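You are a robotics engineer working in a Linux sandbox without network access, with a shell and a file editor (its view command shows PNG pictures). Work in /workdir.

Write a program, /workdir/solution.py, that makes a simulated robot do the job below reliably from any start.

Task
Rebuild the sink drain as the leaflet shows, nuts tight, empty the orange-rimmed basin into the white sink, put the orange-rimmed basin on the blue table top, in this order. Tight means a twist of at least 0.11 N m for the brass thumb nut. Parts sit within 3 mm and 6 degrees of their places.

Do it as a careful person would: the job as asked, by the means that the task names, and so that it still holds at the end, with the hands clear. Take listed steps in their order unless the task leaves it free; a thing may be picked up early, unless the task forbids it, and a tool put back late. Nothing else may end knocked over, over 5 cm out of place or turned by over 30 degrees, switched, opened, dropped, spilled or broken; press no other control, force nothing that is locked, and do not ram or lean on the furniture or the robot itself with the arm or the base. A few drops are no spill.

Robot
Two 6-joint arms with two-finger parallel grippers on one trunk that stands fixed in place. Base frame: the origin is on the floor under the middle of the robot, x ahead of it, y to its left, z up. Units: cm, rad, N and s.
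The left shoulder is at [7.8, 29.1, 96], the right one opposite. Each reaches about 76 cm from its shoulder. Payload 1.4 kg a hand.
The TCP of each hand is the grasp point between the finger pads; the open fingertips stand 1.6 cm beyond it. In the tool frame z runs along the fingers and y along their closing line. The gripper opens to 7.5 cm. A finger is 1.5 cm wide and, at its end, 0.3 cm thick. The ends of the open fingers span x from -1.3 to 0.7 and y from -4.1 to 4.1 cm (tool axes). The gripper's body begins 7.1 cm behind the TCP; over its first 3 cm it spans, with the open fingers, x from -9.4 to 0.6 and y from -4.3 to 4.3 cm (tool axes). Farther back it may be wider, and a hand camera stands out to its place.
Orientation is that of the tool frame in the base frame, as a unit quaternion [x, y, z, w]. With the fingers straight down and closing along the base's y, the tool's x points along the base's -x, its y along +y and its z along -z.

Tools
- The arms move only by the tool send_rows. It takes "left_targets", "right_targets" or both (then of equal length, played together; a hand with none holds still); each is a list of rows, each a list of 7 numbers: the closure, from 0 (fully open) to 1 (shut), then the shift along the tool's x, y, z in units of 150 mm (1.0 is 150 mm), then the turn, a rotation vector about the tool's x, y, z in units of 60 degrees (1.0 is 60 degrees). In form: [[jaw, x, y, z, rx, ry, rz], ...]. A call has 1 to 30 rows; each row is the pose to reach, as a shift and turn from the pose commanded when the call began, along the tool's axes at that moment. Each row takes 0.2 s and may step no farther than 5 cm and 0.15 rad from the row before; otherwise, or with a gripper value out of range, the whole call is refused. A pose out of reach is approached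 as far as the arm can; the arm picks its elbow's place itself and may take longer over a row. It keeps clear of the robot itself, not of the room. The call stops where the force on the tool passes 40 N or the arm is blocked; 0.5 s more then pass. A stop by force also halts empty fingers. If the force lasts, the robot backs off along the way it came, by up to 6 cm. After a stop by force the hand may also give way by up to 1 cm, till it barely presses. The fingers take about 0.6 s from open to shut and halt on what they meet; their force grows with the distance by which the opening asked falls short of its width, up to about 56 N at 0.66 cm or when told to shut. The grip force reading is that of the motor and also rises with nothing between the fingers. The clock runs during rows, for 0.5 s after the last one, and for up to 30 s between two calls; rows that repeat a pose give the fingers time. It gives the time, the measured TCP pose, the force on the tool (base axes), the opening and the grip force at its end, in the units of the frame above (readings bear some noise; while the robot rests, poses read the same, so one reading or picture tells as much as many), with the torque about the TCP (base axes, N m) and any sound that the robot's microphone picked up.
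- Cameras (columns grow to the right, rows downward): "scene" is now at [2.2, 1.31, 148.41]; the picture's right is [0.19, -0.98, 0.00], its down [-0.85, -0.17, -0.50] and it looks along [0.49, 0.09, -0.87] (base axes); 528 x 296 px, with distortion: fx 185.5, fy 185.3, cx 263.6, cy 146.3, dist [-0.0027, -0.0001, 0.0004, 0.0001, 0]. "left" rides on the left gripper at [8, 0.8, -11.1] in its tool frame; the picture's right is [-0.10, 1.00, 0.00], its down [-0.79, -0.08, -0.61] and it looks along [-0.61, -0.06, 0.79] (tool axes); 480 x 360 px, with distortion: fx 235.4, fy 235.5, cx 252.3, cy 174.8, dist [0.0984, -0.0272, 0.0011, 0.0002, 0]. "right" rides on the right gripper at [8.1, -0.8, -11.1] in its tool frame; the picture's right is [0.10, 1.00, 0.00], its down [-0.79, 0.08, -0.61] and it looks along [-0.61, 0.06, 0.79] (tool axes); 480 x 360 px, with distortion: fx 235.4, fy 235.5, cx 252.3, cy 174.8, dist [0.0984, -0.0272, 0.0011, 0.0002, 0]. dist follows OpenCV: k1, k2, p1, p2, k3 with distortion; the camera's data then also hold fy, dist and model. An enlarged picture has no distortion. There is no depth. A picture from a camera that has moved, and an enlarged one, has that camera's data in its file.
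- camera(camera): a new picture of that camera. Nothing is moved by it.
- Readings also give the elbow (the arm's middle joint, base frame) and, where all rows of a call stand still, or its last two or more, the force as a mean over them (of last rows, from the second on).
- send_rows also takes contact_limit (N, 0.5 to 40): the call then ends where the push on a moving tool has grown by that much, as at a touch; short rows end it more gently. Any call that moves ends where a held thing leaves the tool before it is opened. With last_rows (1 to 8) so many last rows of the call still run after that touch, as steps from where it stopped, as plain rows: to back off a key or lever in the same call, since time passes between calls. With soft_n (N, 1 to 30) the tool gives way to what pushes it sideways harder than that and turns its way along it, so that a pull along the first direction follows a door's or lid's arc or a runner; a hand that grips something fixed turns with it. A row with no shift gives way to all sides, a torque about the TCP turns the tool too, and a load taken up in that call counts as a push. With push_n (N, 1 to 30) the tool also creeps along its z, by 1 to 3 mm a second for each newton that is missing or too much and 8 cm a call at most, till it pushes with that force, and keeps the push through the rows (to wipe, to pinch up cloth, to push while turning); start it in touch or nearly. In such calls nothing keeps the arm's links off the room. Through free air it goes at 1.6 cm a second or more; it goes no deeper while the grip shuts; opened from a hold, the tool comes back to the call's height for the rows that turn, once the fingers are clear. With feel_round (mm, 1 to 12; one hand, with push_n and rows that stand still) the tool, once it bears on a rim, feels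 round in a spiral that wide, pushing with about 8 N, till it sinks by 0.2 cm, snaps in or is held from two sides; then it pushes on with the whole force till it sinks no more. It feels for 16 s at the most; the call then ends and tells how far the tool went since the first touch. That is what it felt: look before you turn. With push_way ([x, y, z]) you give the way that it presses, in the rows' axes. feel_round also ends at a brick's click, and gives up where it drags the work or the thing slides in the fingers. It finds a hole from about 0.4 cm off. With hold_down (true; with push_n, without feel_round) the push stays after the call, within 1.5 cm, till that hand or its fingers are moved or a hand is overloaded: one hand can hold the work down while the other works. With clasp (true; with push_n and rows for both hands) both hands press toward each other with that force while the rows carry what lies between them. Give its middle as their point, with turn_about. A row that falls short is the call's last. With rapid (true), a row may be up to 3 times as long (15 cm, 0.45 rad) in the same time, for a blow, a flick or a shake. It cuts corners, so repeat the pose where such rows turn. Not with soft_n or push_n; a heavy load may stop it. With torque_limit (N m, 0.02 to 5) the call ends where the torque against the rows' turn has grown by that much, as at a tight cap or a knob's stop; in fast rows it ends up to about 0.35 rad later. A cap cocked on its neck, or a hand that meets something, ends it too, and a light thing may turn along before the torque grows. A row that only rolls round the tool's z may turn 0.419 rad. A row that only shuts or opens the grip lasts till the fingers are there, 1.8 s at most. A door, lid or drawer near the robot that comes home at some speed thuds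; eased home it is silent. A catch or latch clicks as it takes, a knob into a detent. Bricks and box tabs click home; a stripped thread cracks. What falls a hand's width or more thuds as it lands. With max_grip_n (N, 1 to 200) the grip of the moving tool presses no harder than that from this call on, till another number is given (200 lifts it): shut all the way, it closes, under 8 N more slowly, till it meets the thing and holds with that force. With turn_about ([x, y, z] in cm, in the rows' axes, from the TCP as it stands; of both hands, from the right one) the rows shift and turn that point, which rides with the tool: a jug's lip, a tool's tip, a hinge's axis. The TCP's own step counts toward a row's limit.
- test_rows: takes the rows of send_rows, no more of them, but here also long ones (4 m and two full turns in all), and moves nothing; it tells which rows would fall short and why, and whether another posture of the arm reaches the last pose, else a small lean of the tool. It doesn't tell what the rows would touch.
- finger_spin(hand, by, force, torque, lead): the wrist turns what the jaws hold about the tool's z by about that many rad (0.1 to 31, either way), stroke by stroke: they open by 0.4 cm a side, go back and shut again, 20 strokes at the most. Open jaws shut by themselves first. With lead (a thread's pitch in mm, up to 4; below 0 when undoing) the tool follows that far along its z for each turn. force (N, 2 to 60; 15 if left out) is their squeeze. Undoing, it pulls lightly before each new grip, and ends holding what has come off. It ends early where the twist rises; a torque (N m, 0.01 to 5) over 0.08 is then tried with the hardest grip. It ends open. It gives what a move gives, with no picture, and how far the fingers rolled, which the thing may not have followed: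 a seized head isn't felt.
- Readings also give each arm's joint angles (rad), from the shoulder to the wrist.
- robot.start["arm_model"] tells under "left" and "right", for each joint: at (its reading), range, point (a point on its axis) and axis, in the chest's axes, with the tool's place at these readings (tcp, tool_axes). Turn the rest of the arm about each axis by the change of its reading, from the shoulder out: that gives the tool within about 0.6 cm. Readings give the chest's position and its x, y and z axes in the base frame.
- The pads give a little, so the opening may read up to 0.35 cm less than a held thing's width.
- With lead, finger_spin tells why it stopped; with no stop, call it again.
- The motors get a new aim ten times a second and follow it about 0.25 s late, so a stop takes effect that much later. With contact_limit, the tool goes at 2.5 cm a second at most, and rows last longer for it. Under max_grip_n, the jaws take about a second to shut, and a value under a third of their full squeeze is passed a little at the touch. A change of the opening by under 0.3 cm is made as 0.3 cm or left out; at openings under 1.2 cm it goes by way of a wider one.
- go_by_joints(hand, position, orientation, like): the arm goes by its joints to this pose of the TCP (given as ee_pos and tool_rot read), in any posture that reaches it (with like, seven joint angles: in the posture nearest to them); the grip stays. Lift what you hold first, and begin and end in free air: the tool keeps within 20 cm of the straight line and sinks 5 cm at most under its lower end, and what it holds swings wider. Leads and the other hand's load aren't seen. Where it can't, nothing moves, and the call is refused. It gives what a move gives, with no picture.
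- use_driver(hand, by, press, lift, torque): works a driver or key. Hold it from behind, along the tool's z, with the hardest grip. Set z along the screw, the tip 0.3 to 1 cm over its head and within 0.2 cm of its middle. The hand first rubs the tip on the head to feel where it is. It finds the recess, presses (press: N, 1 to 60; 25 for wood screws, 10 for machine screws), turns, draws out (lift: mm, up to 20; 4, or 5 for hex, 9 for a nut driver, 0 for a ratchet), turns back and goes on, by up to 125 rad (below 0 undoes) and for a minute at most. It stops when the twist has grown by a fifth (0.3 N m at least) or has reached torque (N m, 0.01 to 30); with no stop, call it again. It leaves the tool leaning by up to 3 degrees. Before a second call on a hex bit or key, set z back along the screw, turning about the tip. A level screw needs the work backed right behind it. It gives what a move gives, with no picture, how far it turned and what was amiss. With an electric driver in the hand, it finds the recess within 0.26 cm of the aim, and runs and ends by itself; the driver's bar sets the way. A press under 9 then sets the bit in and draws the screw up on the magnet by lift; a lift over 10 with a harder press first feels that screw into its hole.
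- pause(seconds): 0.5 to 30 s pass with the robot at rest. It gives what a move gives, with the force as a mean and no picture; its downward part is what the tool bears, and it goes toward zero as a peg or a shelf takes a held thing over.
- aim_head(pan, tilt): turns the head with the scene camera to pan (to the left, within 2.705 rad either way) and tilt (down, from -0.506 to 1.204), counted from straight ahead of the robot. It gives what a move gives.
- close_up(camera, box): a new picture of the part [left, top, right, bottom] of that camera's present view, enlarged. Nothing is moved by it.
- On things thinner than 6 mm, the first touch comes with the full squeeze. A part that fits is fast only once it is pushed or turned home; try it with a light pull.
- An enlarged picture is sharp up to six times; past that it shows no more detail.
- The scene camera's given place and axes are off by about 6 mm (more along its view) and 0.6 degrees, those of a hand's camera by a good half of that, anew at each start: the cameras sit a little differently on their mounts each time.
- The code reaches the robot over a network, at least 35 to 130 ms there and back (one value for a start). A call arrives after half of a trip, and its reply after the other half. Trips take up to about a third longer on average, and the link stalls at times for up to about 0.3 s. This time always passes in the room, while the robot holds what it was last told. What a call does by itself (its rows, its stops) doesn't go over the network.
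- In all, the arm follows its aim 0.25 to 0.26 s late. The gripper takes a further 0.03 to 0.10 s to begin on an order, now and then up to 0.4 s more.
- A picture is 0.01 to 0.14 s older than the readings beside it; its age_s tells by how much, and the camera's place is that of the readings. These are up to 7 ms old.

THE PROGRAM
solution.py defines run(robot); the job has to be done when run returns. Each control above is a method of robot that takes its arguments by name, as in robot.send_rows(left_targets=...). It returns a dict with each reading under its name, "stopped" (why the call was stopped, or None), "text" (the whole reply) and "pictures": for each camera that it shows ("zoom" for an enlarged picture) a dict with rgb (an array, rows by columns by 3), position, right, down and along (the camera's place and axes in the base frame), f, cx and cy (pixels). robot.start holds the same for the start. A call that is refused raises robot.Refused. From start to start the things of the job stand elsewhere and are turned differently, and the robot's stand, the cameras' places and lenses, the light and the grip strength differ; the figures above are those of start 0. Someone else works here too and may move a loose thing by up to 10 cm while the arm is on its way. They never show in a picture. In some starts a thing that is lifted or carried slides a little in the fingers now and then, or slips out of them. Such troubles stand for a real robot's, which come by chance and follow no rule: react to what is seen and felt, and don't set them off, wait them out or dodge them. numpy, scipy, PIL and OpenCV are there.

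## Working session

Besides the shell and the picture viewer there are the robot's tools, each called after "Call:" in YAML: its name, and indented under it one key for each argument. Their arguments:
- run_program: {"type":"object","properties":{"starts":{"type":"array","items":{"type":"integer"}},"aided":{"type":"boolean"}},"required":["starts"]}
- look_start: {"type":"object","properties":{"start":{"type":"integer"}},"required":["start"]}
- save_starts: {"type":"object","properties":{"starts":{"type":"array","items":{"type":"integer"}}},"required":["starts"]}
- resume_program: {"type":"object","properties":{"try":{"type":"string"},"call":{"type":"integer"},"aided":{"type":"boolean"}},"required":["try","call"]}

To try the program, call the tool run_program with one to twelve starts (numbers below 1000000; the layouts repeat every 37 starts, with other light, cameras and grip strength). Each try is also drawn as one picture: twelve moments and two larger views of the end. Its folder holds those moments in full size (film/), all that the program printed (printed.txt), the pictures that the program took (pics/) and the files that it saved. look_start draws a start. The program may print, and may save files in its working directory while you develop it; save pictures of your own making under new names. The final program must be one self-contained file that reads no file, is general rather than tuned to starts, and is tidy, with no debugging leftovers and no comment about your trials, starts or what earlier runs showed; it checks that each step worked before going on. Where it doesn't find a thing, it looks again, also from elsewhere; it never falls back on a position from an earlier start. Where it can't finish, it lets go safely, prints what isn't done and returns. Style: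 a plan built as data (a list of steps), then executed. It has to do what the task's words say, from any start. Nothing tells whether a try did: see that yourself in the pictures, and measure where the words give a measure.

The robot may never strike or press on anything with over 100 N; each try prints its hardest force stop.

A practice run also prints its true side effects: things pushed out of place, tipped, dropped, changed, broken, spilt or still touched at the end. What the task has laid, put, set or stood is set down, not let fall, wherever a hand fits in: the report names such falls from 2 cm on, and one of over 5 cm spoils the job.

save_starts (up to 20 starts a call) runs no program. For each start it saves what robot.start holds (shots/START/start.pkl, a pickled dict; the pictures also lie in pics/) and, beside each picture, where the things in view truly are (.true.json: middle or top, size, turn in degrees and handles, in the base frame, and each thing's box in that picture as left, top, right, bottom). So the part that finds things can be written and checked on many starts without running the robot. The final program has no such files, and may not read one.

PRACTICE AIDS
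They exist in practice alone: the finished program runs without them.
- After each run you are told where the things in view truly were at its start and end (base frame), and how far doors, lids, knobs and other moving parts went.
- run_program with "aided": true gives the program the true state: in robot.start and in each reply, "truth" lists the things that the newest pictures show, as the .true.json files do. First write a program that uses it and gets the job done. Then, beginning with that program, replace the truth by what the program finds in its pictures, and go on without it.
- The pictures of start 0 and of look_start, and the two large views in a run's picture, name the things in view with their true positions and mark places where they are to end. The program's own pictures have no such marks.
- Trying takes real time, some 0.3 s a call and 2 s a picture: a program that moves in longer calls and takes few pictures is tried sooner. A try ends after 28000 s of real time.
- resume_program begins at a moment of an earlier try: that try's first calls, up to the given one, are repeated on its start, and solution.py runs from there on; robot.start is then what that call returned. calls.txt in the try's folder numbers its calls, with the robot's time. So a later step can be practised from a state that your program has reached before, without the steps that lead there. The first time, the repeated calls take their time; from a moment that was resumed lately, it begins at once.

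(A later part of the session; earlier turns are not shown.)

Call:
run_program:
  starts: [90,91,92,93,111,112,113,114]
  aided: true

```text
start 90: the program ran to its end; ended at 315 s after 157 calls; force stops 0; side effects: none; picture: runs/054_start90/film.png
truly, at the start (base frame, cm): teal trap cup middle [45.8, 27.8, 76.0], turned 49.0 degrees; black seal ring middle [43.2, 17.7, 74.4], turned -112.0 degrees; blue dip funnel middle [51.7, 12.4, 75.7], turned -91.0 degrees; yellow hair sieve middle [43.5, 38.7, 74.7], turned 4.0 degrees; cream drain grate middle [56.6, 23.1, 75.1], turned 5.0 degrees; brass thumb nut middle [31.8, 8.4, 74.7], turned 138.0 degrees; brass thumb nut middle [58.3, 32.9, 74.7], turned -6.0 degrees; orange-rimmed basin middle [52.6, -47.2, 79.8], turned -164.0 degrees; blue table top top [62.9, -10.0, 74.0], turned -90.0 degrees; grey ball rest middle [35.9, 23.0, 74.2], turned -90.0 degrees
truly, at the end (base frame, cm): teal trap cup middle [37.3, 31.4, 76.0], turned 46.0 degrees; orange float ball middle [65.7, 15.1, 75.1], turned 166.0 degrees; black seal ring middle [43.2, 17.7, 74.4], turned -112.0 degrees; yellow hair sieve middle [43.5, 38.7, 74.7], turned 4.0 degrees; cream drain grate middle [56.6, 23.1, 75.1], turned 5.0 degrees; brass thumb nut middle [31.8, 8.4, 74.7], turned 138.0 degrees; brass thumb nut middle [34.6, 42.4, 74.7], turned 103.0 degrees; orange-rimmed basin middle [52.6, -47.2, 79.8], turned -164.0 degrees; blue table top top [62.9, -10.0, 74.0], turned -90.0 degrees; grey ball rest middle [35.9, 23.0, 74.2], turned -90.0 degrees
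[64 121s p20] TIPPED nut[31.8  8.4 74.7] y138.0 t0 nut2[29.  13.1 74.8] y133.0 t90
[107 215s p29] UPRIGHT 2 nut[31.8  8.4 74.7] y138.0 t0 nut2[34.6 42.4 74.7] y103.0 t0
[114 234s p32] TIP FAILED the cup does not stand where it was seen
[140 276s p35] TIPPED funnel[15.1 15.6  6.4] y-90.0 t58
[157 315s p41] UPRIGHT 0 funnel[15.1 15.6  6.4] y-90.0 t58
[157 315s p41] DONE

start 91: the program ran to its end; ended at 579 s after 348 calls; force stops 0; side effects: none; picture: runs/054_start91/film.png
truly, at the start (base frame, cm): teal trap cup middle [39.5, 50.1, 76.0], turned 70.0 degrees; orange float ball middle [26.2, 3.9, 75.5], turned -119.0 degrees; black seal ring middle [30.2, 19.0, 74.4], turned 134.0 degrees; blue dip funnel middle [45.5, 19.9, 75.7], turned -81.0 degrees; yellow hair sieve middle [58.5, 16.5, 74.7], turned 14.0 degrees; cream drain grate middle [54.1, 40.6, 75.1], turned 153.0 degrees; brass thumb nut middle [50.8, 26.8, 74.7], turned -169.0 degrees; brass thumb nut middle [37.0, 13.5, 74.7], turned -174.0 degrees; orange-rimmed basin middle [48.8, -46.6, 79.8], turned -20.0 degrees; blue table top top [57.9, -5.0, 74.0], turned -90.0 degrees; grey ball rest middle [30.9, 28.0, 74.2], turned -90.0 degrees
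truly, at the end (base frame, cm): teal trap cup middle [30.8, 46.3, 76.0], turned -53.0 degrees; orange float ball middle [26.2, 3.9, 75.5], turned -119.0 degrees; black seal ring middle [30.2, 19.0, 74.4], turned 134.0 degrees; blue dip funnel middle [34.7, 26.5, 75.7], turned 93.0 degrees; yellow hair sieve middle [58.5, 16.5, 74.7], turned 14.0 degrees; cream drain grate middle [54.1, 40.6, 75.1], turned 153.0 degrees; brass thumb nut middle [34.9, 38.5, 74.7], turned 6.0 degrees; brass thumb nut middle [37.0, 13.5, 74.7], turned -174.0 degrees; orange-rimmed basin middle [48.8, -46.6, 79.8], turned -20.0 degrees; blue table top top [57.9, -5.0, 74.0], turned -90.0 degrees; grey ball rest middle [30.9, 28.0, 74.2], turned -90.0 degrees
truly, parts that move: long wall tap lever turns from 0 (shut) to 80 (open) degrees: 0 at the start, 0 to 0 on the way, 0 at the end
[63 118s p20] TIPPED nut[38.  35.  74.8] y-135.0 t90 nut2[37.  13.5 74.7] y-174.0 t0
[71 143s p23] UPRIGHT 2 nut[38.  35.  74.8] y-135.0 t90 nut2[37.  13.5 74.7] y-174.0 t0
[96 182s p26] TIPPED cup[31.9 35.3 76.3] y179.0 t90
[132 237s p33] UPRIGHT 1 cup[31.  46.6 76. ] y117.0 t0
[157 277s p36] TIPPED funnel[48.4 20.5 75.9] y-166.0 t57
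[196 345s p43] UPRIGHT 1 funnel[34.7 26.5 75.7] y93.0 t0
[263 446s p52] TIP FAILED the nut does not stand where it was seen
[312 524s p57] TIPPED cup[26.3 42.7 76.3] y29.0 t90
[348 578s p64] UPRIGHT 1 cup[30.8 46.3 76. ] y-53.0 t180
[348 578s p64] DONE

start 92: the program ran to its end; ended at 335 s after 209 calls; force stops 0; side effects: none; picture: runs/054_start92/film.png
truly, at the start (base frame, cm): teal trap cup middle [33.6, 33.3, 76.0], turned 158.0 degrees; orange float ball middle [25.0, 48.6, 75.1], turned 151.0 degrees; black seal ring middle [48.1, 29.6, 74.4], turned 41.0 degrees; blue dip funnel middle [37.4, 49.8, 75.7], turned 16.0 degrees; yellow hair sieve middle [33.8, 41.2, 74.7], turned 97.0 degrees; cream drain grate middle [52.4, 44.2, 75.1], turned 15.0 degrees; brass thumb nut middle [20.9, 37.7, 74.7], turned 103.0 degrees; brass thumb nut middle [40.7, 36.3, 74.7], turned -129.0 degrees; orange-rimmed basin middle [39.5, -34.0, 79.8], turned -17.0 degrees; blue table top top [52.9, 5.0, 74.0], turned -90.0 degrees; grey ball rest middle [25.9, 38.0, 74.2], turned -90.0 degrees
truly, at the end (base frame, cm): teal trap cup middle [33.6, 33.3, 76.0], turned 158.0 degrees; orange float ball middle [25.0, 48.6, 75.1], turned 151.0 degrees; black seal ring middle [48.1, 29.6, 74.4], turned 41.0 degrees; blue dip funnel middle [23.9, 60.6, 75.7], turned -50.0 degrees; yellow hair sieve middle [33.8, 41.2, 74.7], turned 97.0 degrees; cream drain grate middle [52.4, 44.2, 75.1], turned 15.0 degrees; brass thumb nut middle [20.9, 37.7, 74.7], turned 103.0 degrees; brass thumb nut middle [39.2, 53.7, 74.7], turned 59.0 degrees; orange-rimmed basin middle [39.5, -34.0, 79.8], turned -17.0 degrees; blue table top top [52.9, 5.0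, 74.0], turned -90.0 degrees; grey ball rest middle [25.9, 38.0, 74.2], turned -90.0 degrees
[66 119s p20] TIPPED funnel[40.1 49.3 75.9] y-73.0 t60
[113 190s p30] UPRIGHT 1 funnel[23.9 60.6 75.7] y-50.0 t0
[154 247s p35] TIPPED nut[20.9 37.7 74.7] y103.0 t0 nut2[44.2 53.8 74.7] y-106.0 t180
[209 335s p45] UPRIGHT 2 nut[20.9 37.7 74.7] y103.0 t0 nut2[39.2 53.7 74.7] y59.0 t0
[209 335s p45] DONE

start 93: the program ran to its end; ended at 343 s after 202 calls; force stops 0; side effects: none; picture: runs/054_start93/film.png
truly, at the start (base frame, cm): teal trap cup middle [24.3, 34.7, 76.0], turned 168.0 degrees; orange float ball middle [34.1, 28.9, 75.1], turned 121.0 degrees; black seal ring middle [23.6, 14.4, 74.4], turned -109.0 degrees; blue dip funnel middle [33.7, 11.1, 75.7], turned -25.0 degrees; yellow hair sieve middle [47.5, 17.4, 74.7], turned -174.0 degrees; cream drain grate middle [48.3, 38.4, 75.1], turned -144.0 degrees; brass thumb nut middle [29.7, 40.8, 74.7], turned -169.0 degrees; brass thumb nut middle [21.3, 8.4, 74.7], turned -79.0 degrees; orange-rimmed basin middle [44.2, -48.0, 79.8], turned -124.0 degrees; blue table top top [52.9, -10.0, 74.0], turned -90.0 degrees; grey ball rest middle [25.9, 23.0, 74.2], turned -90.0 degrees
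truly, at the end (base frame, cm): teal trap cup middle [24.3, 34.7, 76.0], turned 168.0 degrees; orange float ball middle [34.1, 28.9, 75.1], turned 121.0 degrees; black seal ring middle [23.6, 14.4, 74.4], turned -109.0 degrees; blue dip funnel middle [34.9, 18.0, 75.7], turned -12.0 degrees; yellow hair sieve middle [47.5, 17.4, 74.7], turned -174.0 degrees; cream drain grate middle [48.3, 38.4, 75.1], turned -144.0 degrees; brass thumb nut middle [35.4, 42.4, 74.7], turned -168.0 degrees; brass thumb nut middle [21.3, 8.4, 74.7], turned -79.0 degrees; orange-rimmed basin middle [44.2, -48.0, 79.8], turned -124.0 degrees; blue table top top [52.9, -10.0, 74.0], turned -90.0 degrees; grey ball rest middle [25.9, 23.0, 74.2], turned -90.0 degrees
[66 121s p20] TIPPED funnel[30.7 19.6 75.9] y15.0 t57
[103 179s p27] UPRIGHT 1 funnel[34.9 18.  75.7] y-12.0 t0
[144 242s p32] TIPPED nut[48.1 24.8 74.7] y6.0 t180 nut2[21.3  8.4 74.7] y-79.0 t0
[202 343s p42] UPRIGHT 2 nut[35.4 42.4 74.7] y-168.0 t0 nut2[21.3  8.4 74.7] y-79.0 t0
[202 343s p42] DONE

start 111: the program ran to its end; ended at 326 s after 200 calls; force stops 0; side effects: none; picture: runs/054_start111/film.png
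truly, at the start (base frame, cm): teal trap cup middle [64.1, 19.7, 76.0], turned 89.0 degrees; orange float ball middle [30.9, 36.5, 75.1], turned -76.0 degrees; black seal ring middle [29.9, 20.8, 74.4], turned -46.0 degrees; blue dip funnel middle [47.2, 20.6, 75.7], turned -98.0 degrees; yellow hair sieve middle [38.4, 21.4, 74.7], turned 179.0 degrees; cream drain grate middle [49.3, 35.0, 75.1], turned -45.0 degrees; brass thumb nut middle [24.2, 40.1, 74.7], turned -81.0 degrees; brass thumb nut middle [38.5, 33.7, 74.7], turned 108.0 degrees; orange-rimmed basin middle [51.2, -41.6, 79.8], turned -43.0 degrees; blue table top top [57.9, -5.0, 74.0], turned -90.0 degrees; grey ball rest middle [30.9, 28.0, 74.2], turned -90.0 degrees
truly, at the end (base frame, cm): teal trap cup middle [37.0, 31.0, 76.0], turned 148.0 degrees; orange float ball middle [30.9, 36.5, 75.1], turned -76.0 degrees; black seal ring middle [29.9, 20.8, 74.4], turned -46.0 degrees; blue dip funnel middle [47.2, 20.6, 75.7], turned -98.0 degrees; yellow hair sieve middle [38.4, 21.4, 74.7], turned 179.0 degrees; cream drain grate middle [49.3, 35.0, 75.1], turned -45.0 degrees; brass thumb nut middle [24.2, 40.1, 74.7], turned -81.0 degrees; brass thumb nut middle [31.9, 47.1, 74.7], turned 115.0 degrees; orange-rimmed basin middle [51.2, -41.6, 79.8], turned -43.0 degrees; blue table top top [57.9, -5.0, 74.0], turned -90.0 degrees; grey ball rest middle [30.9, 28.0, 74.2], turned -90.0 degrees; drain leaflet middle [79.9, 35.9, 87.3], turned -92.0 degrees
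[62 114s p20] TIPPED nut[24.2 40.1 74.7] y-81.0 t0 nut2[40.6 46.  74.8] y170.0 t90
[138 230s p32] UPRIGHT 2 nut[24.2 40.1 74.7] y-81.0 t0 nut2[31.9 47.1 74.7] y115.0 t0
[186 300s p37] TIPPED cup[37. 31. 76.] y148.0 t180
[200 326s p42] UPRIGHT 1 cup[37. 31. 76.] y148.0 t180
[200 326s p42] DONE

start 112: the program ran to its end; ended at 647 s after 391 calls; force stops 0; side effects: none; picture: runs/054_start112/film.png
truly, at the start (base frame, cm): teal trap cup middle [49.7, 16.8, 76.0], turned -38.0 degrees; orange float ball middle [44.6, 33.5, 75.1], turned -16.0 degrees; black seal ring middle [40.5, 25.5, 74.4], turned 169.0 degrees; blue dip funnel middle [58.5, 22.3, 75.7], turned -53.0 degrees; yellow hair sieve middle [39.6, 48.7, 74.7], turned 149.0 degrees; cream drain grate middle [55.4, 37.0, 75.1], turned -18.0 degrees; brass thumb nut middle [36.7, 35.4, 74.7], turned -50.0 degrees; brass thumb nut middle [31.3, 20.9, 74.7], turned -17.0 degrees; orange-rimmed basin middle [52.6, -47.6, 79.8], turned -40.0 degrees; blue table top top [57.9, -5.0, 74.0], turned -90.0 degrees; grey ball rest middle [30.9, 28.0, 74.2], turned -90.0 degrees
truly, at the end (base frame, cm): teal trap cup middle [30.5, 23.7, 76.5], turned -126.0 degrees; orange float ball middle [44.6, 33.5, 75.1], turned -16.0 degrees; black seal ring middle [40.5, 25.5, 74.4], turned 169.0 degrees; blue dip funnel middle [33.7, 38.8, 75.7], turned -56.0 degrees; yellow hair sieve middle [39.6, 48.7, 74.7], turned 149.0 degrees; cream drain grate middle [55.4, 37.0, 75.1], turned -18.0 degrees; brass thumb nut middle [30.8, 47.7, 74.7], turned -66.0 degrees; brass thumb nut middle [31.3, 20.9, 74.7], turned -18.0 degrees; orange-rimmed basin middle [52.6, -47.6, 79.8],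 turned -40.0 degrees; blue table top top [57.9, -5.0, 74.0], turned -90.0 degrees; grey ball rest middle [30.9, 28.0, 74.2], turned -90.0 degrees
[64 122s p20] TIPPED nut[37.2 35.8 74.8] y-23.0 t90 nut2[31.3 20.9 74.7] y-17.0 t0
[139 242s p32] UPRIGHT 2 nut[30.6 47.  74.7] y27.0 t0 nut2[31.3 20.9 74.7] y-17.0 t0
[163 281s p35] TIPPED cup[37.3 36.4 76.3] y14.0 t90
[200 339s p42] UPRIGHT 1 cup[30.3 31.6 76. ] y-111.0 t180
[226 380s p45] TIPPED funnel[37.9 35.  75.9] y10.0 t57
[263 437s p52] UPRIGHT 1 funnel[33.7 38.8 75.7] y-56.0 t0
[304 499s p57] TIPPED nut[51.4 23.9 74.7] y-71.0 t180 nut2[31.3 20.9 74.7] y-17.0 t0
[360 595s p67] UPRIGHT 2 nut[30.8 47.7 74.7] y-66.0 t0 nut2[31.3 20.9 74.7] y-17.0 t0
[387 636s p71] TIPPED cup[30.5 23.7 76.5] y-126.0 t30
[391 647s p73] UPRIGHT 1 cup[30.5 23.7 76.5] y-126.0 t30
[391 647s p73] DONE

start 113: the program ran to its end; ended at 338 s after 202 calls; force stops 0; side effects: none; picture: runs/054_start113/film.png
truly, at the start (base frame, cm): teal trap cup middle [28.4, 18.5, 76.0], turned 51.0 degrees; orange float ball middle [53.4, 11.5, 75.5], turned -47.0 degrees; black seal ring middle [36.3, 16.5, 74.4], turned 88.0 degrees; blue dip funnel middle [62.3, 20.3, 75.7], turned 109.0 degrees; yellow hair sieve middle [44.2, 22.7, 74.7], turned -106.0 degrees; cream drain grate middle [55.5, 43.1, 75.1], turned 123.0 degrees; brass thumb nut middle [33.5, 41.5, 74.7], turned 119.0 degrees; brass thumb nut middle [42.6, 39.2, 74.7], turned 68.0 degrees; orange-rimmed basin middle [50.1, -48.1, 79.8], turned -15.0 degrees; blue table top top [62.9, -5.0, 74.0], turned -90.0 degrees; grey ball rest middle [35.9, 28.0, 74.2], turned -90.0 degrees
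truly, at the end (base frame, cm): teal trap cup middle [36.2, 31.7, 76.0], turned 122.0 degrees; orange float ball middle [53.4, 11.5, 75.5], turned -47.0 degrees; black seal ring middle [36.3, 16.5, 74.4], turned 88.0 degrees; blue dip funnel middle [62.3, 20.3, 75.7], turned 109.0 degrees; yellow hair sieve middle [44.2, 22.7, 74.7], turned -106.0 degrees; cream drain grate middle [55.5, 43.1, 75.1], turned 123.0 degrees; brass thumb nut middle [33.5, 41.5, 74.7], turned 119.0 degrees; brass thumb nut middle [35.1, 46.7, 74.7], turned 90.0 degrees; orange-rimmed basin middle [50.1, -48.1, 79.8], turned -15.0 degrees; blue table top top [62.9, -5.0, 74.0], turned -90.0 degrees; grey ball rest middle [35.9, 28.0, 74.2], turned -90.0 degrees
[67 126s p20] TIPPED cup[28.  34.  76.2] y148.0 t90
[103 186s p27] UPRIGHT 1 cup[36.2 31.7 76. ] y122.0 t0
[144 249s p32] TIPPED nut[33.5 41.5 74.7] y119.0 t0 nut2[30.1 35.  74.7] y148.0 t180
[202 338s p43] UPRIGHT 2 nut[33.5 41.5 74.7] y119.0 t0 nut2[35.1 46.7 74.7] y90.0 t0
[202 338s p43] DONE

start 114: the program ran to its end; ended at 494 s after 301 calls; force stops 1, the hardest at 40 N; side effects: none; picture: runs/054_start114/film.png
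truly, at the start (base frame, cm): teal trap cup middle [61.6, 38.9, 76.0], turned -179.0 degrees; orange float ball middle [43.9, 42.9, 75.1], turned -101.0 degrees; black seal ring middle [54.0, 30.4, 74.4], turned 64.0 degrees; blue dip funnel middle [24.5, 49.0, 75.7], turned 68.0 degrees; yellow hair sieve middle [41.6, 29.7, 74.7], turned -74.0 degrees; cream drain grate middle [59.8, 49.7, 75.1], turned -81.0 degrees; brass thumb nut middle [32.6, 47.4, 74.7], turned -66.0 degrees; brass thumb nut middle [49.5, 44.8, 74.7], turned 102.0 degrees; orange-rimmed basin middle [44.4, -35.7, 79.8], turned 111.0 degrees; blue table top top [57.9, 5.0, 74.0], turned -90.0 degrees; grey ball rest middle [30.9, 38.0, 74.2], turned -90.0 degrees
truly, at the end (base frame, cm): teal trap cup middle [36.0, 56.1, 76.0], turned -121.0 degrees; orange float ball middle [43.9, 42.9, 75.1], turned -101.0 degrees; black seal ring middle [54.0, 30.4, 74.4], turned 64.0 degrees; blue dip funnel middle [31.0, 41.2, 75.7], turned 60.0 degrees; yellow hair sieve middle [41.6, 29.7, 74.7], turned -74.0 degrees; cream drain grate middle [59.8, 49.7, 75.1], turned -81.0 degrees; brass thumb nut middle [32.6, 47.4, 74.7], turned -66.0 degrees; brass thumb nut middle [30.6, 29.2, 74.7], turned 68.0 degrees; orange-rimmed basin middle [44.4, -35.7, 79.8], turned 111.0 degrees; blue table top top [57.9, 5.0, 74.0], turned -90.0 degrees; grey ball rest middle [30.9, 38.0, 74.2], turned -90.0 degrees
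[63 118s p20] TIPPED nut[32.6 47.4 74.7] y-66.0 t0 nut2[33.5 32.1 74.8] y-55.0 t90
[155 268s p36] UPRIGHT 2 nut[32.6 47.4 74.7] y-66.0 t0 nut2[30.6 29.2 74.7] y68.0 t0
[179 306s p39] TIPPED cup[40.7 38.8 76.3] y63.0 t90
[238 398s p48] UPRIGHT 1 cup[36.  56.1 76. ] y-121.0 t0
[263 436s p51] TIPPED funnel[51.7 57.  75.8] y69.0 t58
[301 493s p58] UPRIGHT 1 funnel[31.  41.2 75.7] y60.0 t0
[301 493s p58] DONE
```

```bash
cd /workdir/dev; ls; wc -l src/*.py
```

```text
a1.py
a2.py
a3.py
a4.py
a5.py
a6.py
a7.py
ana.py
b1.py
b2.py
b3.py
b4.py
b5.py
b6.py
b7.py
b8.py
b9.py
build.sh
c1.py
cases16.pkl
cm.py
d1.py
d2.py
d3.py
d4.py
d5.py
d6.py
dbg.py
e1.py
e10.py
e11.py
e2.py
e3.py
e4.py
e5.py
e6.py
e7.py
e8.py
e9.py
f1.py
f2.pkl
f2.py
f3.pkl
f3.py
f4.py
fake.py
fr.py
g1.py
g10.py
g11.py
g12.py
g13.py
g14.py
g15.py
g16.py
g17.py
g18.py
g19.py
g2.py
g20.py
g21.py
g22.py
g23.py
g3.py
g4.py
g5.py
g6.py
g7.py
g8.py
g9.py
kin.py
lib0.py
lib1.py
mk.sh
mm.py
mont.py
off.py
prog.py
pud.py
pud2.py
q.py
res.py
rz.py
s1.py
s2.py
s3.py
s4.py
s5.py
s6.py
s7.py
src
src_old1
src_old2
src_old3
src_old4
src_old5
src_old6
src_old7
src_old8
st_basin.py
st_x.py
sx.py
t1.py
t10.py
t11.py
t12.py
t13.py
t2.py
t20.py
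t3.py
t4.py
t5.py
t6.py
t7.py
t8.py
t9.py
t_tip.py
th.py
vis0.py
vis1.py
wrap.py
   355 src/a_base.py
   427 src/b_vision.py
   241 src/c_hand.py
   266 src/d_site.py
   680 src/e_parts.py
   269 src/f_basin.py
    50 src/g_plan.py
  2288 total
```

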